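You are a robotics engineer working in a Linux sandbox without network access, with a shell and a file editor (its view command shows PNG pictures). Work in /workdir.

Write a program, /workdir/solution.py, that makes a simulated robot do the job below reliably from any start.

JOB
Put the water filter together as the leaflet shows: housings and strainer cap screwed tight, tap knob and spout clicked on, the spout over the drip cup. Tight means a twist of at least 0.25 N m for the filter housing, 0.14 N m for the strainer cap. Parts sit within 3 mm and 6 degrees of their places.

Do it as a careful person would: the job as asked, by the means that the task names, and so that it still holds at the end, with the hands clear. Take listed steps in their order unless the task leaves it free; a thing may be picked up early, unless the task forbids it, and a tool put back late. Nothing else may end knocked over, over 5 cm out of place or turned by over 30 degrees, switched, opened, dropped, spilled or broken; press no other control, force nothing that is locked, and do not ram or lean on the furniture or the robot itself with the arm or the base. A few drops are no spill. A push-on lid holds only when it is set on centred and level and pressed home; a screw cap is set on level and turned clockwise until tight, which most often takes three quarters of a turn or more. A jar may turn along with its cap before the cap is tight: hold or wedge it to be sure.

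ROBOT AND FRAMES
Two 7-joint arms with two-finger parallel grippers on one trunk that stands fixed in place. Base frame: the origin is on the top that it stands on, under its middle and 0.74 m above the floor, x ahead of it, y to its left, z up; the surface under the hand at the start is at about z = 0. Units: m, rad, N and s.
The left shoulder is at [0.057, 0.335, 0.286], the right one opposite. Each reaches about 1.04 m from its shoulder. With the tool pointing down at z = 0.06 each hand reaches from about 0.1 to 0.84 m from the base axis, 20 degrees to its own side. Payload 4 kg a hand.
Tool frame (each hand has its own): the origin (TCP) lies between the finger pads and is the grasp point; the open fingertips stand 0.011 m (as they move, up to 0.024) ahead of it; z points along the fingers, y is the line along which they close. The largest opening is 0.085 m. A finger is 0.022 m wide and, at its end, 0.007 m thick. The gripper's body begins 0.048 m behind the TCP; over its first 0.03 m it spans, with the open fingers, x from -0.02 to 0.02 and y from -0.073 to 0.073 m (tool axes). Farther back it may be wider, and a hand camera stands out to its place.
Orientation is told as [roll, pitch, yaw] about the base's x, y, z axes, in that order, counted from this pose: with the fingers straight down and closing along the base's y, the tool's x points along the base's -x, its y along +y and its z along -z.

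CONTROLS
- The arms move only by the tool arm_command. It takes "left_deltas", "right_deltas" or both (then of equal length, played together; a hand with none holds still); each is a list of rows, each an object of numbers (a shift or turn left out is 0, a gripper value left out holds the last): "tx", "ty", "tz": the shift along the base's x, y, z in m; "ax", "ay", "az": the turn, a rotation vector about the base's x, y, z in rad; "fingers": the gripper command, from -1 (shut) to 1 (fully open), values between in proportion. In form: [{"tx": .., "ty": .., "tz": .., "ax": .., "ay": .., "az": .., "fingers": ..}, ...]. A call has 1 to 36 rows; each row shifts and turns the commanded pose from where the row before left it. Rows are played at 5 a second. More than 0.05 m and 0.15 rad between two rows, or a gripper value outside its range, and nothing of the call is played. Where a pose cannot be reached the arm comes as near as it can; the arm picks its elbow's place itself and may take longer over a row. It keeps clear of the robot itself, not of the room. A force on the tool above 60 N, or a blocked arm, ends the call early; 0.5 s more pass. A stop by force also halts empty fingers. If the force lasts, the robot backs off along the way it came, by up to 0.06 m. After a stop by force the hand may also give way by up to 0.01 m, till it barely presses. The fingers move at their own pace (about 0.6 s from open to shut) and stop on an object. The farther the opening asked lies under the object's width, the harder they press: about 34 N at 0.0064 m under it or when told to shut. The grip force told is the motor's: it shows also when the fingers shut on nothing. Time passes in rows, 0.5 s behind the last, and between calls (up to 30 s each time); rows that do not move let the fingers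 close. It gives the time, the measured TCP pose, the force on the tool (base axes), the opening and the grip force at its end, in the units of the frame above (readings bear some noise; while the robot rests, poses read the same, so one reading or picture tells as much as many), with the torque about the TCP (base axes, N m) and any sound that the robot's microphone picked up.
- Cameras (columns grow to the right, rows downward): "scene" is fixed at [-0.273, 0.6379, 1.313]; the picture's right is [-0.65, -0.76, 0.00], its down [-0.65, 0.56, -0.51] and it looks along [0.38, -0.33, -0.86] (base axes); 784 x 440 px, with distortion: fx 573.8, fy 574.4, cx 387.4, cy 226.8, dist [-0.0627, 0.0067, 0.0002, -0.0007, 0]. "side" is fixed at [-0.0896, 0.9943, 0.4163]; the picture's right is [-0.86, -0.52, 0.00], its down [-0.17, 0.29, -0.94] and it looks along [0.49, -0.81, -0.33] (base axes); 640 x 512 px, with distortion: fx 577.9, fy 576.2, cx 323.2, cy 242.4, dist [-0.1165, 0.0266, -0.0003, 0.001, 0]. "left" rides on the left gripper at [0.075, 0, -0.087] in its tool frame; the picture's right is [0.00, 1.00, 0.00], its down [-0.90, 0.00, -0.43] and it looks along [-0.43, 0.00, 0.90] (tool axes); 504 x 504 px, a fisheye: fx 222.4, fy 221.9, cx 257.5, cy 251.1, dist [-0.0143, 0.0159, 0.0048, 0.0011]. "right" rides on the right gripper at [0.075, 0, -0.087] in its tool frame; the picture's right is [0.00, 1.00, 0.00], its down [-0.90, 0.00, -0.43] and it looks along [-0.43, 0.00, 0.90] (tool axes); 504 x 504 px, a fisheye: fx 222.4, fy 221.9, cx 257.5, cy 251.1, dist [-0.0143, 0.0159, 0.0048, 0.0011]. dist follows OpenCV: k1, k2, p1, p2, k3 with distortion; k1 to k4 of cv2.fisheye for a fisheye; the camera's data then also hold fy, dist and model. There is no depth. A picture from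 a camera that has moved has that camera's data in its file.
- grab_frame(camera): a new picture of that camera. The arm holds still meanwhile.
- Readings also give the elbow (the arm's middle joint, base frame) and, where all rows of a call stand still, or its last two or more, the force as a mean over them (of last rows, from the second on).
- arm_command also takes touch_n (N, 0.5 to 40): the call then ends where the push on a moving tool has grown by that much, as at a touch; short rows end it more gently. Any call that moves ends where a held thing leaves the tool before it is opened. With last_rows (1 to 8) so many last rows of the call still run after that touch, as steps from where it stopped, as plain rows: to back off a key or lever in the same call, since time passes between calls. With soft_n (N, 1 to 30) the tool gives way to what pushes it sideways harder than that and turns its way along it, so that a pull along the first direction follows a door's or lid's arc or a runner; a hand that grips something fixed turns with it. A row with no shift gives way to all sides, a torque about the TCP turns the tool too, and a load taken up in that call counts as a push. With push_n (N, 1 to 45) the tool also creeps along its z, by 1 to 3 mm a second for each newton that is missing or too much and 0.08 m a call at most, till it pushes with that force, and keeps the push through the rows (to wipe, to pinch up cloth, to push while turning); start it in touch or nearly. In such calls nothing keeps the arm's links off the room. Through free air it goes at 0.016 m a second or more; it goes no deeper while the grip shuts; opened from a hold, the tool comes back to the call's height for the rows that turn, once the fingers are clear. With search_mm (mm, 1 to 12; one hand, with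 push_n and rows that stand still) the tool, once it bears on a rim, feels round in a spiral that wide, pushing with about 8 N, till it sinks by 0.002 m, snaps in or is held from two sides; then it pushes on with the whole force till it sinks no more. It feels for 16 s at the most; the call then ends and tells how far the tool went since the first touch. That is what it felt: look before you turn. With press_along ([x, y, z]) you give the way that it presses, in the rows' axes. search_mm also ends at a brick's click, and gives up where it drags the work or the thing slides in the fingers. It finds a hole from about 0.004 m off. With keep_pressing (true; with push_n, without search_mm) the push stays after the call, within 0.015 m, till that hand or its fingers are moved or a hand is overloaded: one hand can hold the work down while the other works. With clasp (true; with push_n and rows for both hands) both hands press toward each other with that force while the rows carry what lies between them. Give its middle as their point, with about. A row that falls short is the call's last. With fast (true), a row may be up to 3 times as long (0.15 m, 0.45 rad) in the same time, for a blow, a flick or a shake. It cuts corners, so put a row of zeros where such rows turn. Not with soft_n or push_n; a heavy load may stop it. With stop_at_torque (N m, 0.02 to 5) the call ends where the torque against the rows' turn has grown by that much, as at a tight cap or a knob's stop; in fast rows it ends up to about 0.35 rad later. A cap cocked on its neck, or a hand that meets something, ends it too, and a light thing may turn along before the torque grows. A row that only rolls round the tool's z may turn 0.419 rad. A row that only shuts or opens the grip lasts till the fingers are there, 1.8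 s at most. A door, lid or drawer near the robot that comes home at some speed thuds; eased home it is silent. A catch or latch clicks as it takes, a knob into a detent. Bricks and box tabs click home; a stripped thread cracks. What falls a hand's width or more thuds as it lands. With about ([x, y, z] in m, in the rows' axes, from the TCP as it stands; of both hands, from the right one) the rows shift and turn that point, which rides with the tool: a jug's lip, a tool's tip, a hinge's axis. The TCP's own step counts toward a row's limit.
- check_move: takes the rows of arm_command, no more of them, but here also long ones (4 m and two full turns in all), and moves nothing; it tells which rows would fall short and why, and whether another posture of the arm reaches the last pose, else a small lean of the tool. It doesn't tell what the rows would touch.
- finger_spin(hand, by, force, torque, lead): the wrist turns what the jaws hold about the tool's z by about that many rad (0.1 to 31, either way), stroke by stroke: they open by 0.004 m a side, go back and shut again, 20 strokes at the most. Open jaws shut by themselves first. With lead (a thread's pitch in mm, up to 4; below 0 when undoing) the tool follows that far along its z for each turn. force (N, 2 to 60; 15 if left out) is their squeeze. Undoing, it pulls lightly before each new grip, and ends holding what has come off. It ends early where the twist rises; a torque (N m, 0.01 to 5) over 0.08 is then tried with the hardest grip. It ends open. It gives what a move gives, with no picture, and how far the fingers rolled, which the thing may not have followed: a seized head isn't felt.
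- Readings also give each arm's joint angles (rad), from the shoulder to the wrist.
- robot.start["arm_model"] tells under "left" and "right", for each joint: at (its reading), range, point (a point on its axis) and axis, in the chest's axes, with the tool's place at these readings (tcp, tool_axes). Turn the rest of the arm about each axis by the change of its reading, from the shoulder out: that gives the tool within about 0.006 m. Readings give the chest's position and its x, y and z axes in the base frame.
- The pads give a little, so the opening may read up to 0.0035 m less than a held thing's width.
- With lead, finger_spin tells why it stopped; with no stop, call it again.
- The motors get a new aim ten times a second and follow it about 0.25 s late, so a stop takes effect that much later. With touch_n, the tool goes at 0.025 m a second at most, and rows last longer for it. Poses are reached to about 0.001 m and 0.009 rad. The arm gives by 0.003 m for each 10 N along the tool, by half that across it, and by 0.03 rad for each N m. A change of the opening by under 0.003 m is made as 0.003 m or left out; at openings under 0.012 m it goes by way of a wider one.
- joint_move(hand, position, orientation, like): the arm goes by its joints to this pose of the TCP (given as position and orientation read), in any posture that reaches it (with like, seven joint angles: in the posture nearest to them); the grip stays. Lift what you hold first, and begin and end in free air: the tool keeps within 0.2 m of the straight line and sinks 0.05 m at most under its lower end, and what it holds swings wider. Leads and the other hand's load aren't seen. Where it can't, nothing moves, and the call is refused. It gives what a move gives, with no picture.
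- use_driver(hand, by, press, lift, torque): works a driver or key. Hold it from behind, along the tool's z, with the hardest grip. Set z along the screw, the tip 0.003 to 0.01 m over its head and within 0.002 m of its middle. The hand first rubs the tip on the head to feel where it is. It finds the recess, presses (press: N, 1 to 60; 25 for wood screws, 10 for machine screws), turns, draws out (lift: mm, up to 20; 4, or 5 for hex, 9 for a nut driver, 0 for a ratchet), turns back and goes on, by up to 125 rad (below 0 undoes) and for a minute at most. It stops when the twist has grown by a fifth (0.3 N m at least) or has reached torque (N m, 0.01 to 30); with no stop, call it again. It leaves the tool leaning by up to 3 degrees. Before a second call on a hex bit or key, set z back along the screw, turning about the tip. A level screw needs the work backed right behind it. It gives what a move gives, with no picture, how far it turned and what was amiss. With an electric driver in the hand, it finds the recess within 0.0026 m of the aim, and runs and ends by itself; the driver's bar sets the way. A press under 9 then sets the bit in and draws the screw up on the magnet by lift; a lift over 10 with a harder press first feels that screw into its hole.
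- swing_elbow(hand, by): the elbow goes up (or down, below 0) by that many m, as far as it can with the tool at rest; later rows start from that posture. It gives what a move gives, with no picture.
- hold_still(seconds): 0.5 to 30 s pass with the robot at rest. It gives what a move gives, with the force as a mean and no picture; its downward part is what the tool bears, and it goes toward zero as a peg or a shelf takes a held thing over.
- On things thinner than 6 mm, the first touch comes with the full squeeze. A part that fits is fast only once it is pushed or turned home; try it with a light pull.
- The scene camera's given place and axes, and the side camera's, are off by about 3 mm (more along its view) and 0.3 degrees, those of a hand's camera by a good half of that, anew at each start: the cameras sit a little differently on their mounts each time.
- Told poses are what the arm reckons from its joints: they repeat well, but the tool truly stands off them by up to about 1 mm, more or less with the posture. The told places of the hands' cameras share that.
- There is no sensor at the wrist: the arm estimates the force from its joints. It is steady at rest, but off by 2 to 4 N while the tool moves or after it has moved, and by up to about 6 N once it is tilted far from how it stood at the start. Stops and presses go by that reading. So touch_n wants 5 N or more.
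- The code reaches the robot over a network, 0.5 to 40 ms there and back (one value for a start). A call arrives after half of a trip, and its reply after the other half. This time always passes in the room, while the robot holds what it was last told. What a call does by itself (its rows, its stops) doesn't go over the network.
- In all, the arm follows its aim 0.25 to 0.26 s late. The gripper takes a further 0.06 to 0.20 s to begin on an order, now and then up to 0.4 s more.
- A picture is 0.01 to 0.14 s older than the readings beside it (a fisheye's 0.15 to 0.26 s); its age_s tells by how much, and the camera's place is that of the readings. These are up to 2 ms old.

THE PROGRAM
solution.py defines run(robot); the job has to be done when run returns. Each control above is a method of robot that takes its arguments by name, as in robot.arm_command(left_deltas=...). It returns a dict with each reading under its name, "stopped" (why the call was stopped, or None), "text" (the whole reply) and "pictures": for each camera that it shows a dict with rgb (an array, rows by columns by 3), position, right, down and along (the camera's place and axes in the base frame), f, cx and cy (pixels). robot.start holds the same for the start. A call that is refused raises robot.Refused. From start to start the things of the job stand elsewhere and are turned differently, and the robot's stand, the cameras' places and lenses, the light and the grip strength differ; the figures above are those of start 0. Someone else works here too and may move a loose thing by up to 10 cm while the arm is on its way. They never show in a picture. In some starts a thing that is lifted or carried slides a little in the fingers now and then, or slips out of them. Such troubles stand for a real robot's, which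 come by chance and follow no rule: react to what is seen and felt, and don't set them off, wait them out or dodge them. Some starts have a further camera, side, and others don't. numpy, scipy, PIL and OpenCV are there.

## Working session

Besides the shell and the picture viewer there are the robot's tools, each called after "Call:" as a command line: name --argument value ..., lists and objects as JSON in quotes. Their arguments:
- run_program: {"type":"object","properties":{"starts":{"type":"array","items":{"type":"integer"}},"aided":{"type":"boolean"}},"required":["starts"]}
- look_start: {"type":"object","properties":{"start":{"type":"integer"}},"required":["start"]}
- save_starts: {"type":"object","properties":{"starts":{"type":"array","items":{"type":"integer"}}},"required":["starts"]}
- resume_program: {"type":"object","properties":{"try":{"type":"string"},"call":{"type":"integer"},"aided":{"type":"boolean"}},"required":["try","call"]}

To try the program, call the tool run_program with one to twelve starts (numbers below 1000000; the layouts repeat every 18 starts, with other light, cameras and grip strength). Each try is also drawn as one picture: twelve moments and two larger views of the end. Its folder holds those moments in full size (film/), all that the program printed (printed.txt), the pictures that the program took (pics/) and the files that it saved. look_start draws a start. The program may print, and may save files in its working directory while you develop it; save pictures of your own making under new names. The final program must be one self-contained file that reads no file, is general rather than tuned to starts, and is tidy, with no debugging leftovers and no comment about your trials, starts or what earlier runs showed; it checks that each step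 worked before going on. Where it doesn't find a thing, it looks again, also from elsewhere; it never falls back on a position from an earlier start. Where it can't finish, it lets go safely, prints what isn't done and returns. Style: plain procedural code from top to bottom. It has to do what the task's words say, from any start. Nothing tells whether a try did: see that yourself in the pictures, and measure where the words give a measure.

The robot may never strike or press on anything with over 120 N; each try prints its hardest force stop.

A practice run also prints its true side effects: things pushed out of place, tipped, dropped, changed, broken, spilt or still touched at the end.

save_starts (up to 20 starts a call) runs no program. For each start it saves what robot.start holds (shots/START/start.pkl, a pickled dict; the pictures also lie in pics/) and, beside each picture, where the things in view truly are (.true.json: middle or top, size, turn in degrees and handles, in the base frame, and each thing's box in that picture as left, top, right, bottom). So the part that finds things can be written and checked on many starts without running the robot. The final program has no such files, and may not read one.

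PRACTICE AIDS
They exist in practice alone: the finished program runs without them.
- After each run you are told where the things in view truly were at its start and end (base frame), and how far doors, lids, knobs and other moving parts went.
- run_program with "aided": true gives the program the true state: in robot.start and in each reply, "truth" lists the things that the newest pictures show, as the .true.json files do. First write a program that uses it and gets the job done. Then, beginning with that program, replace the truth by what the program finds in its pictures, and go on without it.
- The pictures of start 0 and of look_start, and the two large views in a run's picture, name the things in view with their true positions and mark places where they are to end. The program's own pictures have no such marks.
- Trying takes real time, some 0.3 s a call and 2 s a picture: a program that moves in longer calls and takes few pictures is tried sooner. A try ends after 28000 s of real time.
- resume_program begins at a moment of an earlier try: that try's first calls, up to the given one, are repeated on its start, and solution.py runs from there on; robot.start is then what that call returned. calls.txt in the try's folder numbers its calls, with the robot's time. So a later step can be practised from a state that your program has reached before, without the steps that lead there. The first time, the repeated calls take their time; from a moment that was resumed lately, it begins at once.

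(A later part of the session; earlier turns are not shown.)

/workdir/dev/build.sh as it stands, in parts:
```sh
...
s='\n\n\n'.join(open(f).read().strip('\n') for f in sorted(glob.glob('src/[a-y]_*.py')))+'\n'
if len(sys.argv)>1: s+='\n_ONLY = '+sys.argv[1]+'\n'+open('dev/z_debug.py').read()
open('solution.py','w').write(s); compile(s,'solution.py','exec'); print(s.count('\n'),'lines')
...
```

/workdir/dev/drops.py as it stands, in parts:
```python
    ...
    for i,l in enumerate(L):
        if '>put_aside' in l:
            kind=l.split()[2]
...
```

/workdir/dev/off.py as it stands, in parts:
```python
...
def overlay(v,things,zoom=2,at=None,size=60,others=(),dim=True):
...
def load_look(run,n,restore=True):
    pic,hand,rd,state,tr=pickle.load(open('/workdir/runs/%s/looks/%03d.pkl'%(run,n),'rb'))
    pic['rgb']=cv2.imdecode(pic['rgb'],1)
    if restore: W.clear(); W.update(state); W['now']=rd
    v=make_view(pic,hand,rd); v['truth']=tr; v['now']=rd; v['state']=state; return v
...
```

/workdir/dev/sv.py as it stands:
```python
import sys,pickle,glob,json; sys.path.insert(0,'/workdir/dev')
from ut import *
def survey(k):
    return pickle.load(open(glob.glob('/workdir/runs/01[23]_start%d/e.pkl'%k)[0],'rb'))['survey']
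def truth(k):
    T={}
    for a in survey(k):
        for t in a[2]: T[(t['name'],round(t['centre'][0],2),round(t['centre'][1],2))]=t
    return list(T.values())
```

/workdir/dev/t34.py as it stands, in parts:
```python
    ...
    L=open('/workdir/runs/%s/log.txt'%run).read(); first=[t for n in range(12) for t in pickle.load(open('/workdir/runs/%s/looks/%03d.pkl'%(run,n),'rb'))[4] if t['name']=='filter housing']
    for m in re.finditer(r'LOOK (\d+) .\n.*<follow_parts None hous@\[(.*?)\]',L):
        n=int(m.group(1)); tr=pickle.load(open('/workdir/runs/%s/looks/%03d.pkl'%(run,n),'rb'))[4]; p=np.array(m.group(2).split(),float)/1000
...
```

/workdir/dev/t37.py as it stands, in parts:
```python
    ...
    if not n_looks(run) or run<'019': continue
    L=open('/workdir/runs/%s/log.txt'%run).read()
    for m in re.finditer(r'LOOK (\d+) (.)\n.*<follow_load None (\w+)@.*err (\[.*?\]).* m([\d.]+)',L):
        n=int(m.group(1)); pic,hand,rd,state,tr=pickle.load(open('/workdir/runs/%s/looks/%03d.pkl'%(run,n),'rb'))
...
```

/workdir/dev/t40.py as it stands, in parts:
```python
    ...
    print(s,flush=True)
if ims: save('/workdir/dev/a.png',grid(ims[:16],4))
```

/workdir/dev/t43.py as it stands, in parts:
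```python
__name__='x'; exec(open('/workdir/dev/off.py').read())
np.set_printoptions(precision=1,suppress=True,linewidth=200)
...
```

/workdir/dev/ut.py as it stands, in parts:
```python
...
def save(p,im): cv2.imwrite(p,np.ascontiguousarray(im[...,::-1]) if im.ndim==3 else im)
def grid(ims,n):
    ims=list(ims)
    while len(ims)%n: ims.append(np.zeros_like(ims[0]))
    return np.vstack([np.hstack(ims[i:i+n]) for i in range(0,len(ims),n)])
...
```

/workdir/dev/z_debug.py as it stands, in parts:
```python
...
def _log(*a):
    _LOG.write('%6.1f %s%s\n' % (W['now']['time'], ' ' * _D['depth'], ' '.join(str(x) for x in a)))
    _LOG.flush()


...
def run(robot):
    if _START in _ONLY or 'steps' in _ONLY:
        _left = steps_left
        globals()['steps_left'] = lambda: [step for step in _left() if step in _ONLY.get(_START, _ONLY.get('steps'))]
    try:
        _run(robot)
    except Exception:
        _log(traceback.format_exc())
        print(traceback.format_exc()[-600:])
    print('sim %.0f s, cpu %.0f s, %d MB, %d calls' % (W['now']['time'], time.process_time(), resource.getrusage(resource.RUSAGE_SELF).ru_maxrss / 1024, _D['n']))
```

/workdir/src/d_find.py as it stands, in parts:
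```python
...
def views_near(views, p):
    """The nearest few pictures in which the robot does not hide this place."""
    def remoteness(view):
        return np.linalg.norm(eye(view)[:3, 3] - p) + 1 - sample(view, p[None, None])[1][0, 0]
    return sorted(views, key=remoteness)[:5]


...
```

Call:
run_program --starts '[0,1,3,4,5,6,7,10,11,13,14,16]' --aided true

```text
start 0: the program ran to its end; ended at 751 s after 343 calls; force stops 0; side effects: none; picture: runs/022_start0/film.png
truly, at the start (base frame, m): water filter base middle [0.334, 0.061, 0.029], turned -79.0 degrees; sealing ring middle [0.25, 0.46, 0.015], turned -90.0 degrees; sediment cartridge middle [0.382, 0.346, 0.052], turned -55.0 degrees; sealing ring middle [0.25, 0.372, 0.015], turned -90.0 degrees; carbon cartridge middle [0.413, -0.25, 0.052], turned 2.0 degrees; sealing ring middle [0.228, -0.208, 0.015], turned -85.0 degrees; mineral cartridge middle [0.4, 0.455, 0.052], turned -56.0 degrees; mesh strainer middle [0.392, 0.526, 0.016], turned -93.0 degrees; drip cup middle [0.55, -0.222, 0.012], turned 90.0 degrees; filter housing middle [0.586, 0.382, 0.027], turned -34.0 degrees; filter housing middle [0.138, 0.477, 0.027], turned -111.0 degrees; filter housing middle [0.383, -0.453, 0.027], turned -33.0 degrees; strainer cap middle [0.179, 0.16, 0.015], turned 72.0 degrees; spout middle [0.389, -0.31, 0.071], turned -85.0 degrees; tap knob middle [0.366, -0.262, 0.015], turned 9.0 degrees; water filter leaflet middle [0.603, 0.064, 0.133], turned -89.0 degrees
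truly, at the end (base frame, m): water filter base middle [0.334, 0.061, 0.029], turned -79.0 degrees; sealing ring middle [0.25, 0.46, 0.015], turned -90.0 degrees; sediment cartridge middle [0.382, 0.346, 0.052], turned -55.0 degrees; sealing ring middle [0.25, 0.372, 0.015], turned -90.0 degrees; carbon cartridge middle [0.413, -0.25, 0.052], turned 2.0 degrees; sealing ring middle [0.228, -0.207, 0.015], turned -85.0 degrees; mineral cartridge middle [0.4, 0.455, 0.052], turned -56.0 degrees; mesh strainer middle [0.392, 0.526, 0.016], turned -93.0 degrees; drip cup middle [0.55, -0.222, 0.012], turned 90.0 degrees; filter housing middle [0.586, 0.382, 0.027], turned -34.0 degrees; filter housing middle [0.138, 0.477, 0.027], turned -111.0 degrees; filter housing middle [0.383, -0.453, 0.027], turned -33.0 degrees; strainer cap middle [0.179, 0.16, 0.015], turned 72.0 degrees; spout middle [0.329, -0.051, 0.05], turned 151.0 degrees; tap knob middle [0.366, -0.262, 0.015], turned 9.0 degrees; cartridge tray middle [0.342, 0.39, 0.006], turned -90.0 degrees
list())
               for T, like in zip(path[8::8], q[8::8]))
  File "solution.py", line 964, in <genexpr>
    return all(call('joint_move', hand=hand, position=T[:3, 3].tolist(), like=like.tolist(),
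               ~~~~^^^^^^^^^^^^^^^^^^^^^^^^^^^^^^^^^^^^^^^^^^^^^^^^^^^^^^^^^^^^^^^^^^^^^^^^^
                    orientation=Rotation.from_matrix(T[:3, :3] @ DOWN).as_euler('xyz').tolist())
                    ^^^^^^^^^^^^^^^^^^^^^^^^^^^^^^^^^^^^^^^^^^^^^^^^^^^^^^^^^^^^^^^^^^^^^^^^^^^^
  File "solution.py", line 1850, in call
    raise TimeoutError('sim time limit')
TimeoutError: sim time limit

sim 751 s, cpu 130 s, 198 MB, 344 calls

start 1: the program ran to its end; ended at 750 s after 320 calls; force stops 0; side effects: none; picture: runs/022_start1/film.png
truly, at the start (base frame, m): water filter base middle [0.35, 0.067, 0.029], turned -92.0 degrees; sealing ring middle [0.248, 0.452, 0.015], turned -93.0 degrees; sediment cartridge middle [0.312, 0.388, 0.052], turned 48.0 degrees; sealing ring middle [0.243, 0.364, 0.015], turned -93.0 degrees; carbon cartridge middle [0.285, -0.382, 0.052], turned 104.0 degrees; sealing ring middle [0.256, -0.239, 0.015], turned -89.0 degrees; mineral cartridge middle [0.19, 0.547, 0.048], turned 38.0 degrees; mesh strainer middle [0.173, 0.455, 0.008], turned -114.0 degrees; drip cup middle [0.176, -0.005, 0.012], turned -17.0 degrees; filter housing middle [0.295, 0.579, 0.027], turned 141.0 degrees; filter housing middle [0.58, 0.353, 0.027], turned 75.0 degrees; filter housing middle [0.153, -0.177, 0.027], turned -89.0 degrees; strainer cap middle [0.176, 0.138, 0.015], turned -67.0 degrees; spout middle [0.411, -0.351, 0.071], turned -89.0 degrees; tap knob middle [0.328, -0.282, 0.015], turned 17.0 degrees; water filter leaflet middle [0.592, 0.06, 0.133], turned -90.0 degrees
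truly, at the end (base frame, m): water filter base middle [0.35, 0.067, 0.029], turned -92.0 degrees; sealing ring middle [0.248, 0.452, 0.015], turned -93.0 degrees; sediment cartridge middle [0.312, 0.388, 0.052], turned 48.0 degrees; sealing ring middle [0.243, 0.364, 0.015], turned -93.0 degrees; carbon cartridge middle [0.285, -0.382, 0.052], turned 104.0 degrees; sealing ring middle [0.256, -0.239, 0.015], turned -89.0 degrees; mineral cartridge middle [0.19, 0.547, 0.048], turned 38.0 degrees; mesh strainer middle [0.173, 0.455, 0.008], turned -114.0 degrees; drip cup middle [0.176, -0.005, 0.012], turned -17.0 degrees; filter housing middle [0.295, 0.579, 0.027], turned 141.0 degrees; filter housing middle [0.58, 0.353, 0.027], turned 75.0 degrees; filter housing middle [0.153, -0.177, 0.027], turned -89.0 degrees; strainer cap middle [0.176, 0.138, 0.015], turned -67.0 degrees; spout middle [0.358, -0.136, 0.015], turned -90.0 degrees; tap knob middle [0.328, -0.282, 0.015], turned 17.0 degrees; cartridge tray middle [0.336, 0.378, 0.006], turned -93.0 degrees
le
    _assemble()
    ~~~~~~~~~^^
  File "solution.py", line 1747, in assemble
    survey()
    ~~~~~~^^
  File "solution.py", line 1834, in outer
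    r = inner(*a, **k)
  File "solution.py", line 1283, in survey
    views += [look(hand) for T in lookouts(hand, tour) if travel(hand, T)]
              ~~~~^^^^^^
  File "solution.py", line 1948, in look
    return _look(hand)
  File "solution.py", line 1869, in look
    call('hold_still', seconds=.5)
    ~~~~^^^^^^^^^^^^^^^^^^^^^^^^^^
  File "solution.py", line 1850, in call
    raise TimeoutError('sim time limit')
TimeoutError: sim time limit

sim 750 s, cpu 141 s, 199 MB, 321 calls

start 3: the program ran to its end; ended at 752 s after 324 calls; force stops 0; side effects: none; picture: runs/022_start3/film.png
truly, at the start (base frame, m): water filter base middle [0.343, -0.148, 0.029], turned -87.0 degrees; sealing ring middle [0.242, 0.25, 0.015], turned -88.0 degrees; sediment cartridge middle [0.343, 0.197, 0.052], turned -175.0 degrees; sealing ring middle [0.245, 0.162, 0.015], turned -88.0 degrees; carbon cartridge middle [0.202, -0.227, 0.048], turned -155.0 degrees; sealing ring middle [0.25, -0.415, 0.015], turned -90.0 degrees; mineral cartridge middle [0.174, -0.12, 0.048], turned -4.0 degrees; mesh strainer middle [0.454, 0.096, 0.02], turned -42.0 degrees; drip cup middle [0.299, -0.541, 0.016], turned -115.0 degrees; filter housing middle [0.211, 0.367, 0.027], turned -34.0 degrees; filter housing middle [0.384, 0.37, 0.027], turned -1.0 degrees; filter housing middle [0.31, -0.665, 0.027], turned -14.0 degrees; strainer cap middle [0.406, 0.257, 0.019], turned -25.0 degrees; spout middle [0.403, -0.53, 0.071], turned -90.0 degrees; tap knob middle [0.371, -0.467, 0.015], turned 4.0 degrees; water filter leaflet middle [0.603, -0.087, 0.133], turned -89.0 degrees
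truly, at the end (base frame, m): water filter base middle [0.343, -0.148, 0.029], turned -87.0 degrees; sealing ring middle [0.242, 0.25, 0.015], turned -88.0 degrees; sediment cartridge middle [0.343, 0.197, 0.052], turned -175.0 degrees; sealing ring middle [0.245, 0.162, 0.015], turned -88.0 degrees; carbon cartridge middle [0.202, -0.227, 0.048], turned -155.0 degrees; sealing ring middle [0.25, -0.415, 0.015], turned -90.0 degrees; mineral cartridge middle [0.174, -0.12, 0.048], turned -4.0 degrees; mesh strainer middle [0.454, 0.096, 0.02], turned -42.0 degrees; drip cup middle [0.298, -0.541, 0.016], turned -115.0 degrees; filter housing middle [0.211, 0.367, 0.027], turned -34.0 degrees; filter housing middle [0.384, 0.37, 0.027], turned -1.0 degrees; filter housing middle [0.31, -0.665, 0.027], turned -14.0 degrees; strainer cap middle [0.406, 0.257, 0.019], turned -25.0 degrees; spout middle [0.292, -0.256, 0.027], turned -131.0 degrees; tap knob middle [0.371, -0.468, 0.015], turned 4.0 degrees; water filter leaflet middle [0.603, -0.087, 0.133], turned -89.0 degrees
le
    _assemble()
    ~~~~~~~~~^^
  File "solution.py", line 1747, in assemble
    survey()
    ~~~~~~^^
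  File "solution.py", line 1834, in outer
    r = inner(*a, **k)
  File "solution.py", line 1283, in survey
    views += [look(hand) for T in lookouts(hand, tour) if travel(hand, T)]
              ~~~~^^^^^^
  File "solution.py", line 1948, in look
    return _look(hand)
  File "solution.py", line 1869, in look
    call('hold_still', seconds=.5)
    ~~~~^^^^^^^^^^^^^^^^^^^^^^^^^^
  File "solution.py", line 1850, in call
    raise TimeoutError('sim time limit')
TimeoutError: sim time limit

sim 752 s, cpu 151 s, 214 MB, 325 calls

start 4: the program ran to its end; ended at 666 s after 312 calls; force stops 0; side effects: none; picture: runs/022_start4/film.png
truly, at the start (base frame, m): water filter base middle [0.287, -0.172, 0.029], turned -88.0 degrees; sealing ring middle [0.193, 0.249, 0.015], turned -91.0 degrees; sediment cartridge middle [0.284, 0.172, 0.052], turned -91.0 degrees; sealing ring middle [0.191, 0.161, 0.015], turned -91.0 degrees; carbon cartridge middle [0.213, -0.635, 0.052], turned 150.0 degrees; sealing ring middle [0.175, -0.502, 0.015], turned -87.0 degrees; mineral cartridge middle [0.108, -0.032, 0.048], turned 41.0 degrees; mesh strainer middle [0.521, 0.227, 0.016], turned 33.0 degrees; drip cup middle [0.557, -0.558, 0.012], turned 136.0 degrees; filter housing middle [0.282, 0.347, 0.027], turned 170.0 degrees; filter housing middle [0.323, 0.256, 0.031], turned 153.0 degrees; filter housing middle [0.357, -0.541, 0.031], turned -171.0 degrees; strainer cap middle [0.162, -0.123, 0.015], turned 49.0 degrees; spout middle [0.334, -0.608, 0.071], turned -87.0 degrees; tap knob middle [0.263, -0.508, 0.015], turned -161.0 degrees; water filter leaflet middle [0.516, -0.204, 0.133], turned -89.0 degrees
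truly, at the end (base frame, m): water filter base middle [0.287, -0.172, 0.029], turned -88.0 degrees; sealing ring middle [0.193, 0.249, 0.015], turned -91.0 degrees; sediment cartridge middle [0.284, 0.172, 0.052], turned -91.0 degrees; sealing ring middle [0.191, 0.161, 0.015], turned -91.0 degrees; carbon cartridge middle [0.213, -0.635, 0.052], turned 150.0 degrees; sealing ring middle [0.175, -0.502, 0.015], turned -87.0 degrees; mineral cartridge middle [0.108, -0.032, 0.048], turned 41.0 degrees; mesh strainer middle [0.521, 0.227, 0.016], turned 33.0 degrees; drip cup middle [0.557, -0.558, 0.012], turned 136.0 degrees; filter housing middle [0.282, 0.347, 0.027], turned 170.0 degrees; filter housing middle [0.323, 0.256, 0.031], turned 153.0 degrees; filter housing middle [0.357, -0.541, 0.031], turned -171.0 degrees; strainer cap middle [0.162, -0.123, 0.015], turned 49.0 degrees; spout middle [0.25, -0.318, 0.036], turned 40.0 degrees; tap knob middle [0.263, -0.508, 0.015], turned -161.0 degrees
Not fitted: spout
sim 666 s, cpu 83 s, 198 MB, 312 calls

start 5: the program ran to its end; ended at 539 s after 260 calls; force stops 0; side effects: none; picture: runs/022_start5/film.png
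truly, at the start (base frame, m): water filter base middle [0.342, -0.14, 0.029], turned -90.0 degrees; sealing ring middle [0.25, 0.26, 0.015], turned -90.0 degrees; sediment cartridge middle [0.354, 0.216, 0.052], turned 34.0 degrees; sealing ring middle [0.25, 0.172, 0.015], turned -90.0 degrees; carbon cartridge middle [0.187, -0.337, 0.048], turned -14.0 degrees; sealing ring middle [0.258, -0.449, 0.015], turned -91.0 degrees; mineral cartridge middle [0.087, 0.029, 0.048], turned 20.0 degrees; mesh strainer middle [0.552, 0.222, 0.016], turned 22.0 degrees; drip cup middle [0.166, -0.228, 0.012], turned -89.0 degrees; filter housing middle [0.156, -0.06, 0.027], turned 177.0 degrees; filter housing middle [0.406, 0.225, 0.031], turned -143.0 degrees; filter housing middle [0.438, -0.48, 0.031], turned -177.0 degrees; strainer cap middle [0.451, 0.131, 0.019], turned 32.0 degrees; spout middle [0.409, -0.567, 0.071], turned -91.0 degrees; tap knob middle [0.361, -0.505, 0.015], turned -114.0 degrees; water filter leaflet middle [0.595, -0.13, 0.133], turned -91.0 degrees
truly, at the end (base frame, m): water filter base middle [0.342, -0.14, 0.029], turned -90.0 degrees; sealing ring middle [0.25, 0.26, 0.015], turned -90.0 degrees; sediment cartridge middle [0.354, 0.216, 0.052], turned 34.0 degrees; sealing ring middle [0.25, 0.172, 0.015], turned -90.0 degrees; carbon cartridge middle [0.187, -0.337, 0.048], turned -14.0 degrees; sealing ring middle [0.258, -0.449, 0.015], turned -91.0 degrees; mineral cartridge middle [0.087, 0.029, 0.048], turned 20.0 degrees; mesh strainer middle [0.552, 0.222, 0.016], turned 22.0 degrees; drip cup middle [0.166, -0.228, 0.012], turned -89.0 degrees; filter housing middle [0.156, -0.06, 0.027], turned 177.0 degrees; filter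 housing middle [0.406, 0.225, 0.031], turned -143.0 degrees; filter housing middle [0.438, -0.48, 0.031], turned -177.0 degrees; strainer cap middle [0.451, 0.131, 0.019], turned 32.0 degrees; spout middle [0.298, -0.31, 0.01], turned 26.0 degrees; tap knob middle [0.361, -0.505, 0.015], turned -114.0 degrees
Not fitted: spout
sim 538 s, cpu 57 s, 176 MB, 260 calls

start 6: the program ran to its end; ended at 661 s after 306 calls; force stops 0; side effects: none; picture: runs/022_start6/film.png
truly, at the start (base frame, m): water filter base middle [0.295, -0.163, 0.029], turned 178.0 degrees; sealing ring middle [0.25, 0.26, 0.015], turned -90.0 degrees; sediment cartridge middle [0.319, 0.213, 0.052], turned 40.0 degrees; sealing ring middle [0.25, 0.172, 0.015], turned -90.0 degrees; carbon cartridge middle [0.267, -0.495, 0.052], turned 45.0 degrees; sealing ring middle [0.25, -0.415, 0.015], turned -90.0 degrees; mineral cartridge middle [0.43, 0.12, 0.052], turned 162.0 degrees; mesh strainer middle [0.392, -0.021, 0.016], turned -121.0 degrees; drip cup middle [0.556, -0.521, 0.012], turned 163.0 degrees; filter housing middle [0.408, 0.373, 0.027], turned 172.0 degrees; filter housing middle [0.302, 0.0, 0.027], turned 125.0 degrees; filter housing middle [0.383, -0.67, 0.027], turned 39.0 degrees; strainer cap middle [0.3, 0.376, 0.015], turned 3.0 degrees; spout middle [0.403, -0.53, 0.071], turned -90.0 degrees; tap knob middle [0.336, -0.418, 0.015], turned 12.0 degrees; water filter leaflet middle [0.592, -0.14, 0.133], turned -90.0 degrees
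truly, at the end (base frame, m): water filter base middle [0.295, -0.163, 0.029], turned 178.0 degrees; sealing ring middle [0.25, 0.26, 0.015], turned -90.0 degrees; sediment cartridge middle [0.319, 0.213, 0.052], turned 40.0 degrees; sealing ring middle [0.25, 0.172, 0.015], turned -90.0 degrees; carbon cartridge middle [0.267, -0.495, 0.052], turned 45.0 degrees; sealing ring middle [0.25, -0.415, 0.015], turned -90.0 degrees; mineral cartridge middle [0.43, 0.12, 0.052], turned 162.0 degrees; mesh strainer middle [0.392, -0.021, 0.016], turned -121.0 degrees; drip cup middle [0.556, -0.521, 0.012], turned 163.0 degrees; filter housing middle [0.408, 0.373, 0.027], turned 172.0 degrees; filter housing middle [0.302, 0.0, 0.027], turned 125.0 degrees; filter housing middle [0.383, -0.67, 0.027], turned 39.0 degrees; strainer cap middle [0.3, 0.376, 0.015], turned 3.0 degrees; spout middle [0.166, -0.163, 0.104], turned 176.0 degrees; tap knob middle [0.336, -0.418, 0.015], turned 12.0 degrees
The water filter is put together.
sim 661 s, cpu 90 s, 217 MB, 306 calls

start 7: the program ran to its end; ended at 570 s after 260 calls; force stops 0; side effects: none; picture: runs/022_start7/film.png
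truly, at the start (base frame, m): water filter base middle [0.289, -0.021, 0.029], turned 90.0 degrees; sealing ring middle [0.25, 0.36, 0.015], turned -90.0 degrees; sediment cartridge middle [0.331, 0.316, 0.052], turned -77.0 degrees; sealing ring middle [0.25, 0.272, 0.015], turned -90.0 degrees; carbon cartridge middle [0.222, -0.431, 0.052], turned 64.0 degrees; sealing ring middle [0.246, -0.308, 0.015], turned -89.0 degrees; mineral cartridge middle [0.443, 0.084, 0.048], turned 3.0 degrees; mesh strainer middle [0.472, 0.455, 0.016], turned -25.0 degrees; drip cup middle [0.319, -0.502, 0.012], turned 93.0 degrees; filter housing middle [0.076, 0.152, 0.027], turned 64.0 degrees; filter housing middle [0.405, 0.264, 0.031], turned 2.0 degrees; filter housing middle [0.333, -0.303, 0.031], turned -102.0 degrees; strainer cap middle [0.376, 0.479, 0.015], turned 58.0 degrees; spout middle [0.401, -0.419, 0.071], turned -89.0 degrees; tap knob middle [0.289, -0.422, 0.015], turned 147.0 degrees; water filter leaflet middle [0.604, -0.071, 0.133], turned -89.0 degrees
truly, at the end (base frame, m): water filter base middle [0.289, -0.021, 0.029], turned 90.0 degrees; sealing ring middle [0.25, 0.36, 0.015], turned -90.0 degrees; sediment cartridge middle [0.331, 0.316, 0.052], turned -77.0 degrees; sealing ring middle [0.25, 0.272, 0.015], turned -90.0 degrees; carbon cartridge middle [0.222, -0.431, 0.052], turned 64.0 degrees; sealing ring middle [0.246, -0.308, 0.015], turned -89.0 degrees; mineral cartridge middle [0.443, 0.084, 0.048], turned 3.0 degrees; mesh strainer middle [0.472, 0.455, 0.016], turned -25.0 degrees; drip cup middle [0.319, -0.502, 0.012], turned 93.0 degrees; filter housing middle [0.076, 0.152, 0.027], turned 64.0 degrees; filter housing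 middle [0.405, 0.264, 0.031], turned -47.0 degrees; filter housing middle [0.333, -0.303, 0.031], turned -102.0 degrees; strainer cap middle [0.376, 0.479, 0.015], turned 58.0 degrees; spout middle [0.349, 0.142, 0.01], turned 84.0 degrees; tap knob middle [0.289, -0.422, 0.015], turned 147.0 degrees
Not fitted: spout
sim 570 s, cpu 71 s, 171 MB, 260 calls

start 10: the program ran to its end; ended at 750 s after 329 calls; force stops 0; side effects: none; picture: runs/022_start10/film.png
truly, at the start (base frame, m): water filter base middle [0.29, -0.172, 0.029], turned 174.0 degrees; sealing ring middle [0.25, 0.26, 0.015], turned -90.0 degrees; sediment cartridge middle [0.342, 0.185, 0.052], turned -90.0 degrees; sealing ring middle [0.25, 0.172, 0.015], turned -90.0 degrees; carbon cartridge middle [0.276, -0.372, 0.048], turned 97.0 degrees; sealing ring middle [0.199, -0.46, 0.015], turned -80.0 degrees; mineral cartridge middle [0.256, -0.002, 0.048], turned 8.0 degrees; mesh strainer middle [0.29, 0.339, 0.016], turned 178.0 degrees; drip cup middle [0.348, -0.323, 0.012], turned 170.0 degrees; filter housing middle [0.452, 0.157, 0.031], turned -87.0 degrees; filter housing middle [0.356, 0.001, 0.027], turned 61.0 degrees; filter housing middle [0.406, -0.465, 0.031], turned 16.0 degrees; strainer cap middle [0.56, 0.302, 0.015], turned 148.0 degrees; spout middle [0.368, -0.548, 0.071], turned -80.0 degrees; tap knob middle [0.321, -0.471, 0.015], turned -123.0 degrees; water filter leaflet middle [0.589, -0.156, 0.133], turned -87.0 degrees
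truly, at the end (base frame, m): water filter base middle [0.29, -0.172, 0.029], turned 174.0 degrees; sealing ring middle [0.25, 0.26, 0.015], turned -90.0 degrees; sediment cartridge middle [0.342, 0.185, 0.052], turned -90.0 degrees; sealing ring middle [0.25, 0.172, 0.015], turned -90.0 degrees; carbon cartridge middle [0.276, -0.372, 0.048], turned 97.0 degrees; sealing ring middle [0.199, -0.46, 0.015], turned -80.0 degrees; mineral cartridge middle [0.256, -0.002, 0.048], turned 8.0 degrees; mesh strainer middle [0.29, 0.339, 0.016], turned 178.0 degrees; drip cup middle [0.348, -0.323, 0.012], turned 170.0 degrees; filter housing middle [0.452, 0.157, 0.031], turned -87.0 degrees; filter housing middle [0.356, 0.001, 0.027], turned 61.0 degrees; filter housing middle [0.406, -0.465, 0.031], turned 16.0 degrees; strainer cap middle [0.56, 0.302, 0.015], turned 148.0 degrees; spout middle [0.137, -0.13, 0.047], turned -19.0 degrees; tap knob middle [0.321, -0.47, 0.015], turned -123.0 degrees; water filter leaflet middle [0.589, -0.156, 0.133], turned -87.0 degrees
list())
               for T, like in zip(path[8::8], q[8::8]))
  File "solution.py", line 964, in <genexpr>
    return all(call('joint_move', hand=hand, position=T[:3, 3].tolist(), like=like.tolist(),
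               ~~~~^^^^^^^^^^^^^^^^^^^^^^^^^^^^^^^^^^^^^^^^^^^^^^^^^^^^^^^^^^^^^^^^^^^^^^^^^
                    orientation=Rotation.from_matrix(T[:3, :3] @ DOWN).as_euler('xyz').tolist())
                    ^^^^^^^^^^^^^^^^^^^^^^^^^^^^^^^^^^^^^^^^^^^^^^^^^^^^^^^^^^^^^^^^^^^^^^^^^^^^
  File "solution.py", line 1850, in call
    raise TimeoutError('sim time limit')
TimeoutError: sim time limit

sim 750 s, cpu 119 s, 201 MB, 330 calls

start 11: the program ran to its end; ended at 752 s after 345 calls; force stops 0; side effects: none; picture: runs/022_start11/film.png
truly, at the start (base frame, m): water filter base middle [0.335, -0.141, 0.029], turned -88.0 degrees; sealing ring middle [0.25, 0.26, 0.015], turned -90.0 degrees; sediment cartridge middle [0.334, 0.237, 0.052], turned 71.0 degrees; sealing ring middle [0.25, 0.172, 0.015], turned -90.0 degrees; carbon cartridge middle [0.538, -0.541, 0.048], turned -123.0 degrees; sealing ring middle [0.25, -0.415, 0.015], turned -90.0 degrees; mineral cartridge middle [0.412, 0.129, 0.052], turned -48.0 degrees; mesh strainer middle [0.442, 0.194, 0.02], turned -121.0 degrees; drip cup middle [0.11, -0.535, 0.012], turned 131.0 degrees; filter housing middle [0.59, 0.192, 0.027], turned 37.0 degrees; filter housing middle [0.423, 0.253, 0.031], turned -98.0 degrees; filter housing middle [0.159, -0.223, 0.027], turned -39.0 degrees; strainer cap middle [0.306, 0.386, 0.015], turned -47.0 degrees; spout middle [0.403, -0.53, 0.071], turned -90.0 degrees; tap knob middle [0.365, -0.473, 0.015], turned -81.0 degrees; cartridge tray middle [0.342, 0.19, 0.006], turned -90.0 degrees
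truly, at the end (base frame, m): water filter base middle [0.335, -0.141, 0.029], turned -88.0 degrees; sealing ring middle [0.25, 0.26, 0.015], turned -90.0 degrees; sediment cartridge middle [0.334, 0.237, 0.052], turned 71.0 degrees; sealing ring middle [0.25, 0.172, 0.015], turned -90.0 degrees; carbon cartridge middle [0.538, -0.541, 0.048], turned -123.0 degrees; sealing ring middle [0.25, -0.415, 0.015], turned -90.0 degrees; mineral cartridge middle [0.412, 0.129, 0.052], turned -48.0 degrees; mesh strainer middle [0.442, 0.194, 0.02], turned -121.0 degrees; drip cup middle [0.11, -0.535, 0.012], turned 131.0 degrees; filter housing middle [0.59, 0.192, 0.027], turned 37.0 degrees; filter housing middle [0.423, 0.253, 0.031], turned -98.0 degrees; filter housing middle [0.159, -0.223, 0.027], turned -39.0 degrees; strainer cap middle [0.306, 0.386, 0.015], turned -47.0 degrees; spout middle [0.342, -0.292, 0.104], turned -60.0 degrees; tap knob middle [0.365, -0.473, 0.015], turned -82.0 degrees; water filter leaflet middle [0.601, -0.159, 0.133], turned -89.0 degrees
le
    _assemble()
    ~~~~~~~~~^^
  File "solution.py", line 1747, in assemble
    survey()
    ~~~~~~^^
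  File "solution.py", line 1834, in outer
    r = inner(*a, **k)
  File "solution.py", line 1283, in survey
    views += [look(hand) for T in lookouts(hand, tour) if travel(hand, T)]
              ~~~~^^^^^^
  File "solution.py", line 1948, in look
    return _look(hand)
  File "solution.py", line 1869, in look
    call('hold_still', seconds=.5)
    ~~~~^^^^^^^^^^^^^^^^^^^^^^^^^^
  File "solution.py", line 1850, in call
    raise TimeoutError('sim time limit')
TimeoutError: sim time limit

sim 752 s, cpu 111 s, 215 MB, 346 calls

start 13: the program ran to its end; ended at 518 s after 243 calls; force stops 0; side effects: none; picture: runs/022_start13/film.png
truly, at the start (base frame, m): water filter base middle [0.342, -0.174, 0.029], turned -91.0 degrees; sealing ring middle [0.22, 0.201, 0.015], turned -92.0 degrees; sediment cartridge middle [0.294, 0.094, 0.052], turned 7.0 degrees; sealing ring middle [0.218, 0.113, 0.015], turned -92.0 degrees; carbon cartridge middle [0.226, -0.584, 0.052], turned -151.0 degrees; sealing ring middle [0.25, -0.465, 0.015], turned -90.0 degrees; mineral cartridge middle [0.411, 0.145, 0.052], turned -172.0 degrees; mesh strainer middle [0.249, 0.035, 0.02], turned 19.0 degrees; drip cup middle [0.598, -0.448, 0.012], turned 55.0 degrees; filter housing middle [0.451, 0.291, 0.027], turned -11.0 degrees; filter housing middle [0.139, -0.115, 0.027], turned -4.0 degrees; filter housing middle [0.388, -0.687, 0.027], turned 164.0 degrees; strainer cap middle [0.516, 0.143, 0.015], turned 35.0 degrees; spout middle [0.403, -0.58, 0.071], turned -90.0 degrees; tap knob middle [0.285, -0.521, 0.015], turned 1.0 degrees; water filter leaflet middle [0.606, -0.186, 0.133], turned -90.0 degrees
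truly, at the end (base frame, m): water filter base middle [0.342, -0.174, 0.029], turned -91.0 degrees; sealing ring middle [0.22, 0.201, 0.015], turned -92.0 degrees; sediment cartridge middle [0.294, 0.094, 0.052], turned 7.0 degrees; sealing ring middle [0.218, 0.113, 0.015], turned -92.0 degrees; carbon cartridge middle [0.226, -0.584, 0.052], turned -151.0 degrees; sealing ring middle [0.25, -0.474, 0.015], turned -87.0 degrees; mineral cartridge middle [0.411, 0.145, 0.052], turned -172.0 degrees; mesh strainer middle [0.249, 0.035, 0.02], turned 19.0 degrees; drip cup middle [0.598, -0.448, 0.012], turned 55.0 degrees; filter housing middle [0.451, 0.291, 0.027], turned -11.0 degrees; filter housing middle [0.139, -0.115, 0.027], turned -4.0 degrees; filter housing middle [0.388, -0.687, 0.027], turned 164.0 degrees; strainer cap middle [0.516, 0.143, 0.015], turned 35.0 degrees; spout middle [0.33, -0.428, 0.017], turned 79.0 degrees; tap knob middle [0.285, -0.521, 0.015], turned 1.0 degrees
Not fitted: spout
sim 518 s, cpu 74 s, 171 MB, 243 calls

start 14: the program ran to its end; ended at 498 s after 234 calls; force stops 0; side effects: none; picture: runs/022_start14/film.png
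truly, at the start (base frame, m): water filter base middle [0.268, -0.213, 0.029], turned 74.0 degrees; sealing ring middle [0.193, 0.196, 0.015], turned -98.0 degrees; sediment cartridge middle [0.274, 0.109, 0.052], turned -98.0 degrees; sealing ring middle [0.181, 0.109, 0.015], turned -98.0 degrees; carbon cartridge middle [0.078, -0.439, 0.048], turned -49.0 degrees; sealing ring middle [0.23, -0.497, 0.015], turned -93.0 degrees; mineral cartridge middle [0.325, 0.342, 0.048], turned 110.0 degrees; mesh strainer middle [0.236, 0.023, 0.02], turned -131.0 degrees; drip cup middle [0.268, -0.62, 0.016], turned -118.0 degrees; filter housing middle [0.534, 0.135, 0.027], turned 60.0 degrees; filter housing middle [0.366, 0.116, 0.031], turned -129.0 degrees; filter housing middle [0.382, -0.558, 0.031], turned -168.0 degrees; strainer cap middle [0.372, 0.012, 0.019], turned -143.0 degrees; spout middle [0.375, -0.621, 0.071], turned -93.0 degrees; tap knob middle [0.328, -0.539, 0.015], turned -27.0 degrees; water filter leaflet middle [0.548, -0.21, 0.133], turned -88.0 degrees
truly, at the end (base frame, m): water filter base middle [0.268, -0.213, 0.029], turned 74.0 degrees; sealing ring middle [0.193, 0.196, 0.015], turned -98.0 degrees; sediment cartridge middle [0.274, 0.109, 0.052], turned -98.0 degrees; sealing ring middle [0.181, 0.109, 0.015], turned -98.0 degrees; carbon cartridge middle [0.078, -0.439, 0.048], turned -49.0 degrees; sealing ring middle [0.23, -0.497, 0.015], turned -93.0 degrees; mineral cartridge middle [0.325, 0.342, 0.048], turned 110.0 degrees; mesh strainer middle [0.236, 0.023, 0.02], turned -131.0 degrees; drip cup middle [0.266, -0.621, 0.016], turned -118.0 degrees; filter housing middle [0.534, 0.135, 0.027], turned 60.0 degrees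; filter housing middle [0.366, 0.116, 0.031], turned -129.0 degrees; filter housing middle [0.382, -0.558, 0.031], turned -168.0 degrees; strainer cap middle [0.372, 0.012, 0.019], turned -143.0 degrees; spout middle [0.364, -0.631, 0.013], turned -85.0 degrees; tap knob middle [0.328, -0.539, 0.015], turned -27.0 degrees
Not fitted: spout
sim 498 s, cpu 65 s, 170 MB, 234 calls

start 16: the program ran to its end; ended at 751 s after 343 calls; force stops 0; side effects: none; picture: runs/022_start16/film.png
truly, at the start (base frame, m): water filter base middle [0.297, -0.166, 0.029], turned -83.0 degrees; sealing ring middle [0.2, 0.21, 0.015], turned -90.0 degrees; sediment cartridge middle [0.292, 0.135, 0.052], turned -90.0 degrees; sealing ring middle [0.2, 0.122, 0.015], turned -90.0 degrees; carbon cartridge middle [0.186, -0.671, 0.048], turned 164.0 degrees; sealing ring middle [0.194, -0.43, 0.015], turned -96.0 degrees; mineral cartridge middle [0.069, 0.212, 0.048], turned 90.0 degrees; mesh strainer middle [0.172, -0.103, 0.016], turned -5.0 degrees; drip cup middle [0.357, -0.67, 0.012], turned -171.0 degrees; filter housing middle [0.42, 0.312, 0.027], turned 159.0 degrees; filter housing middle [0.379, 0.191, 0.031], turned -86.0 degrees; filter housing middle [0.501, -0.496, 0.027], turned 67.0 degrees; strainer cap middle [0.555, 0.184, 0.015], turned 100.0 degrees; spout middle [0.334, -0.56, 0.071], turned -96.0 degrees; tap knob middle [0.262, -0.49, 0.015], turned 177.0 degrees; water filter leaflet middle [0.551, -0.134, 0.133], turned -89.0 degrees
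truly, at the end (base frame, m): water filter base middle [0.297, -0.166, 0.029], turned -83.0 degrees; sealing ring middle [0.2, 0.21, 0.015], turned -90.0 degrees; sediment cartridge middle [0.292, 0.135, 0.052], turned -90.0 degrees; sealing ring middle [0.2, 0.122, 0.015], turned -90.0 degrees; carbon cartridge middle [0.186, -0.671, 0.048], turned 164.0 degrees; sealing ring middle [0.194, -0.43, 0.015], turned -96.0 degrees; mineral cartridge middle [0.069, 0.212, 0.048], turned 90.0 degrees; mesh strainer middle [0.172, -0.103, 0.016], turned -5.0 degrees; drip cup middle [0.357, -0.67, 0.012], turned -171.0 degrees; filter housing middle [0.42, 0.312, 0.027], turned 159.0 degrees; filter housing middle [0.379, 0.191, 0.031], turned -86.0 degrees; filter housing middle [0.501, -0.496, 0.027], turned 67.0 degrees; strainer cap middle [0.555, 0.184, 0.015], turned 100.0 degrees; spout middle [0.422, -0.227, 0.014], turned 160.0 degrees; tap knob middle [0.244, -0.522, 0.015], turned -163.0 degrees; cartridge tray middle [0.292, 0.14, 0.006], turned -90.0 degrees
    r = inner(*a, **k)
  File "solution.py", line 1324, in find_again
    survey(views)
    ~~~~~~^^^^^^^
  File "solution.py", line 1834, in outer
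    r = inner(*a, **k)
  File "solution.py", line 1283, in survey
    views += [look(hand) for T in lookouts(hand, tour) if travel(hand, T)]
              ~~~~^^^^^^
  File "solution.py", line 1948, in look
    return _look(hand)
  File "solution.py", line 1869, in look
    call('hold_still', seconds=.5)
    ~~~~^^^^^^^^^^^^^^^^^^^^^^^^^^
  File "solution.py", line 1850, in call
    raise TimeoutError('sim time limit')
TimeoutError: sim time limit

sim 751 s, cpu 98 s, 199 MB, 344 calls
```

```bash
cd /workdir && python - <<'E'
s=open('dev/z_debug.py').read()
s=s.replace("""    except Exception:
        _log(traceback.format_exc())""","""    except TimeoutError:
        print('debug time limit')
    except Exception:
        _log(traceback.format_exc())""")
open('dev/z_debug.py','w').write(s)
E
for k in 0 1 3 4 5 6 7 10 11 13 14 16; do echo "== $k"; awk '/FORCED/{f=1} f' runs/022_start$k/log.txt | grep -E "FORCED|<find_parts.*spou|<find_parts \(\)|<plan_|<pick|<put |<nudge|follow_parts" | sed 's/  */ /g; s/\[cpu.*//; s/<find_parts/F/; s/<plan_move/PM/; s/<follow_parts/fp/' | cut -c1-100 | head -9; done
```

```text
== 0
 152.9 FORCED DROP look spout
 156.6 <put False 
 242.2 F () 
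 242.2 F () 
 242.2 F (spou) spou@[ 674. -198. 67.] err [ 345.1 -147. 16.6] tilt 2.0/99 m0.29 
 242.2 PM None 
 242.2 <plan_nudge (right,<[ 643.8 -187.8 27.3] 46deg>,[0. 0. 0.],False) 
 278.1 fp spou spou@[ 674. -198. 67.] err [ 345.1 -147. 16.6] tilt 2.0/99 m0.29 
 350.0 F () 
== 1
 153.2 FORCED DROP swing spout
 155.9 <put False 
 241.9 F () 
 241.9 F () 
 241.9 F (spou) spou@[272. 439. 70.] err [-86.4 574.6 55.4] tilt 2.0/66 m0.30 
 241.9 PM (1.059,left,<[240.2 438.8 115.5] 12deg>,0.01,None) 
 300.0 fp None spou@[272. 435. 70.] err [-85.8 571.3 55.4] tilt 2.0/66 m0.25 
 308.8 <pick False 
 308.8 PM (1.487,left,<[240.9 437.3 115.5] 12deg>,0.01,None) 
== 3
 143.7 FORCED DROP look spout
 147.3 <put False 
 233.6 F () 
 233.6 F (spou) spou@[234. 206. 5.] err [-58.1 461.7 -21.5] tilt 88.7/91 m0.31 
 233.6 PM None 
 233.6 <plan_nudge None 
 233.6 <nudge False 
 318.9 F () 
 318.9 F (spou) spou@[ 281. -180. 67.] err [-11.4 76.1 39.6] tilt 2.0/91 m0.30 
== 4
 147.2 FORCED DROP look spout
 150.9 <put False 
 238.8 F () 
 238.8 F (spou) spou@[221. 235. 70.] err [-29.5 552.7 34.4] tilt 2.0/121 m0.29 
 238.8 PM (0.9051,right,<[185.2 236.9 116. ] 2deg>,0.01,None) 
 265.2 fp None spou@[221. 236. 70.] err [-29.5 554.2 34.4] tilt 2.0/121 m0.28 
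 274.2 <pick False 
 274.2 PM (2.489,right,<[185.1 236.3 116. ] 2deg>,0.01,None) 
 276.4 fp None spou@[220. 237. 70.] err [-29.5 554.9 34.4] tilt 2.0/121 m0.33 
== 5
 146.0 FORCED DROP look spout
 150.2 <put False 
 236.8 F (spou) spou@[ 301. -308. 10.] err [ 2.7 1.5 -0.3] tilt 87.2/94 m0.52 
 236.8 PM None 
 236.8 <plan_nudge None 
 236.8 <nudge False 
 311.3 PM None 
 311.3 <plan_nudge None 
 311.3 <nudge False 
== 6
 148.7 FORCED DROP swing spout
 151.4 <put False 
 238.5 F () 
 238.5 F () 
 309.6 F () 
 309.6 F () 
 397.3 F (spou) spou@[ 393. -384. 23.] err [1.5 2. 1.1] tilt 81.1/82 m0.56 
 397.3 PM (3.283,right,<[ 427.9 -403.3 35.3] 26deg>,0.022,<[ 162.1 -200.5 37.8] 0deg>) 
 420.2 fp None spou@[ 390. -386. 17.] err [-0.6 0.5 -5.1] tilt 80.4/82 m0.49 
== 7
 154.5 FORCED DROP look spout
 158.7 <put False 
 247.3 F (spou) spou@[349. 143. 10.] err [ 0. 0.8 -0.3] tilt 87.8/85 m0.54 
 247.3 PM None 
 247.3 <plan_nudge None 
 247.3 <nudge False 
 327.2 PM None 
 327.2 <plan_nudge None 
 327.2 <nudge False 
== 10
 148.8 FORCED DROP look spout
 152.4 <put False 
 235.5 F () 
 235.5 F (spou) spou@[ 383. -214. 41.] err [246.2 -84.2 -5.6] tilt 87.8/129 m0.29 
 235.5 PM None 
 235.5 <plan_nudge None 
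 235.5 <nudge False 
 320.6 F () 
 320.6 F (spou) spou@[ 134. -134. 67.] err [-2.5 -3.8 19.7] tilt 2.0/129 m0.31 
== 11
 144.9 FORCED DROP lift spout
 148.0 <put False 
 239.8 F (spou) spou@[ 381. -501. 15.] err [ 2.4 -1.9 0.6] tilt 85.7/94 m0.64 
 239.8 PM (5.626,right,<[ 422.4 -487.9 39.6] 4deg>,0.022,<[84.7 91.4 14.4] 87deg>) 
 258.7 fp None spou@[ 382. -501. 15.] err [ 2.8 -2.4 0.7] tilt 85.6/94 m0.63 
 263.7 fp None spou@[ 382. -502. 15.] err [ 2.9 -2.8 0.6] tilt 85.5/94 m0.51 
 271.6 <pick True 
 298.6 <put True 
 298.6 PM (3.457,right,<[118.7 125.4 31. ] 38deg>,0.022,<[ 382.5 -269.1 38.7] 0deg>) 
== 13
 142.7 FORCED DROP look spout
 146.9 <put False 
 234.3 F (spou) spou@[ 333. -428. 19.] err [ 2.7 -0.4 1.8] tilt 87.9/88 m0.62 
 234.3 PM None 
 234.3 <plan_nudge (right,<[ 356.1 -367.8 34.2] 17deg>,[ 0. -0. 0.],False) 
 258.8 fp None spou@[ 329. -432. 9.] err [-1.3 -3.5 -7.7] tilt 83.0/88 m0.63 
 259.6 <nudge True 
 259.6 PM None 
 259.6 <plan_nudge None 
== 14
 138.2 FORCED DROP lift spout
 141.4 <put False 
 232.5 F (spou) spou@[ 367. -631. 14.] err [ 3. -0.1 0.7] tilt 87.7/88 m0.62 
 232.5 PM None 
 232.5 <plan_nudge (right,<[ 392.8 -638. 32.4] 17deg>,[ 0. -0. 0.],False) 
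 253.0 fp None spou@[ 367. -631. 12.] err [ 3. 0.2 -0.8] tilt 81.2/88 m0.71 
 258.4 fp None spou@[ 367. -630. 9.] err [ 2.7 1.1 -4.4] tilt 80.6/88 m0.62 
 259.8 <nudge True 
 259.8 PM None 
== 16
 138.7 FORCED DROP swing spout
 141.4 <put False 
 234.4 F (spou) spou@[ 322. -435. 16.] err [4.2 1.8 1.9] tilt 86.8/94 m0.53 
 234.4 PM (7.185,right,<[ 361.1 -452.6 34.3] 38deg>,0.022,<[ 354.1 -289.6 37.9] 0deg>) 
 255.1 fp None spou@[ 321. -435. 12.] err [ 3.3 2.1 -1.6] tilt 84.0/94 m0.48 
 256.0 <pick False 
 256.0 PM (8.76,right,<[ 355.5 -453.2 39.9] 7deg>,0.022,<[343.6 360.3 14.4] 87deg>) 
 266.4 fp None spou@[ 320. -437. 9.] err [ 2.1 0.3 -4.7] tilt 87.2/94 m0.37 
 271.7 fp None spou@[ 321. -438. 12.] err [ 2.7 -0.9 -2.5] tilt 85.4/94 m0.38 
```

```bash
cd /workdir && grep -c "left the tool" runs/02[12]_*/log.txt runs/019*/log.txt | grep -v ":0"; for r in 019_start2 019_start12 021_start2 021_start9 021_start12; do awk '/>pick/{k=$3} / grip|1x\[0. 0. 0. 0. 0. 0.\]/{g=$1} /left the tool/{match($0,/-> \[[^\]]*\]/); printf "%s +%.1fs %s %s; ", k, $1-g, $3, substr($0,RSTART+3,RLENGTH-3)}' runs/$r/log.txt; echo " picks $(grep -c '<pick True' runs/$r/log.txt) aside $(grep -c '>put_aside' runs/$r/log.txt)"; done
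cat > dev/t44.py <<'E'
# post-drop views of the spout in run 022
__name__='x'; exec(open('/workdir/dev/off.py').read())
import re
def case(k,run='022'):
    run='%s_start%d'%(run,k); L=open('/workdir/runs/%s/log.txt'%run).read(); i=L.index('FORCED DROP'); j=L.index('<survey',i) if '<survey' in L[i:] else len(L)
    ns=[int(x) for x in re.findall(r'LOOK (\d+)',L[L.index('>put_aside',i):j])]
    V=[load_look(run,n) for n in ns[::-1]][::-1]; t=[t for v in V for t in v['truth'] if t['name']=='spout'][-1]
    return V,t
if sys.argv[0].endswith('t44.py'):
    ims=[]
    for k in [int(a) for a in sys.argv[1:]]:
        V,t=case(k); p=np.array(t['centre']); print(k,len(V),t)
        for v in views_near(V,p)[:3]:
            im=overlay(v,[],2,p,85,dim=False); cv2.putText(im,str(k),(2,14),0,.5,(255,255,0)); ims.append(im)
    save('/workdir/dev/a.png',grid(ims,6))
E
python dev/t44.py 0 1 3 4 6 10
```

```text
runs/021_start12/log.txt:2
runs/021_start2/log.txt:1
runs/021_start9/log.txt:1
runs/022_start11/log.txt:2
runs/019_start12/log.txt:4
runs/019_start2/log.txt:5
carb +3.7s arm_c [ 264.1 -504.6  243.4]; carb +1.1s arm_c [ 347.8 -574.7   55.4]; cup +5.2s joint [ 202.3 -582.7  182. ]; cup +5.8s joint [ 303.8 -474.2  183.1]; spou +5.4s joint [ 439.1 -367.8  262.6];  picks 19 aside 5
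ring +3.4s arm_c [252.  231.6 173.5]; ring +0.9s arm_c [ 213.3 -499.9   48.8]; hous +2.9s arm_c [ 179.4 -239.7  126. ]; stra +5.3s joint [276.7  65.7 196.2];  picks 17 aside 5
mine +7.1s joint [400.1 259.4 437.9];  picks 9 aside 1
carb +153.9s arm_c [574.3 156.3 252.4];  picks 18 aside 1
hous +4.8s arm_c [ 244.2 -242.   223.8]; hous +3.0s arm_c [ 156.8 -362.4  154.9];  picks 12 aside 2
0 15 {'name': 'spout', 'centre': [0.329, -0.051, 0.05], 'size': [0.022, 0.097, 0.136], 'yaw': 151.0, 'tilt': 99, 'foot_top_z': [0.029, 0.072]}
1 15 {'name': 'spout', 'centre': [0.358, -0.136, 0.015], 'size': [0.022, 0.097, 0.136], 'yaw': -90.0, 'tilt': 66, 'foot_top_z': [-0.044, 0.074]}
3 15 {'name': 'spout', 'centre': [0.292, -0.256, 0.027], 'size': [0.022, 0.097, 0.136], 'yaw': -131.0, 'tilt': 91, 'foot_top_z': [-0.008, 0.063]}
4 15 {'name': 'spout', 'centre': [0.25, -0.318, 0.036], 'size': [0.022, 0.097, 0.136], 'yaw': 40.0, 'tilt': 121, 'foot_top_z': [-0.009, 0.081]}
6 25 {'name': 'spout', 'centre': [0.391, -0.386, 0.022], 'size': [0.022, 0.097, 0.136], 'yaw': -140.0, 'tilt': 82, 'foot_top_z': [0.001, 0.043]}
10 15 {'name': 'spout', 'centre': [0.137, -0.13, 0.047], 'size': [0.022, 0.097, 0.136], 'yaw': -19.0, 'tilt': 129, 'foot_top_z': [-0.021, 0.116]}
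```

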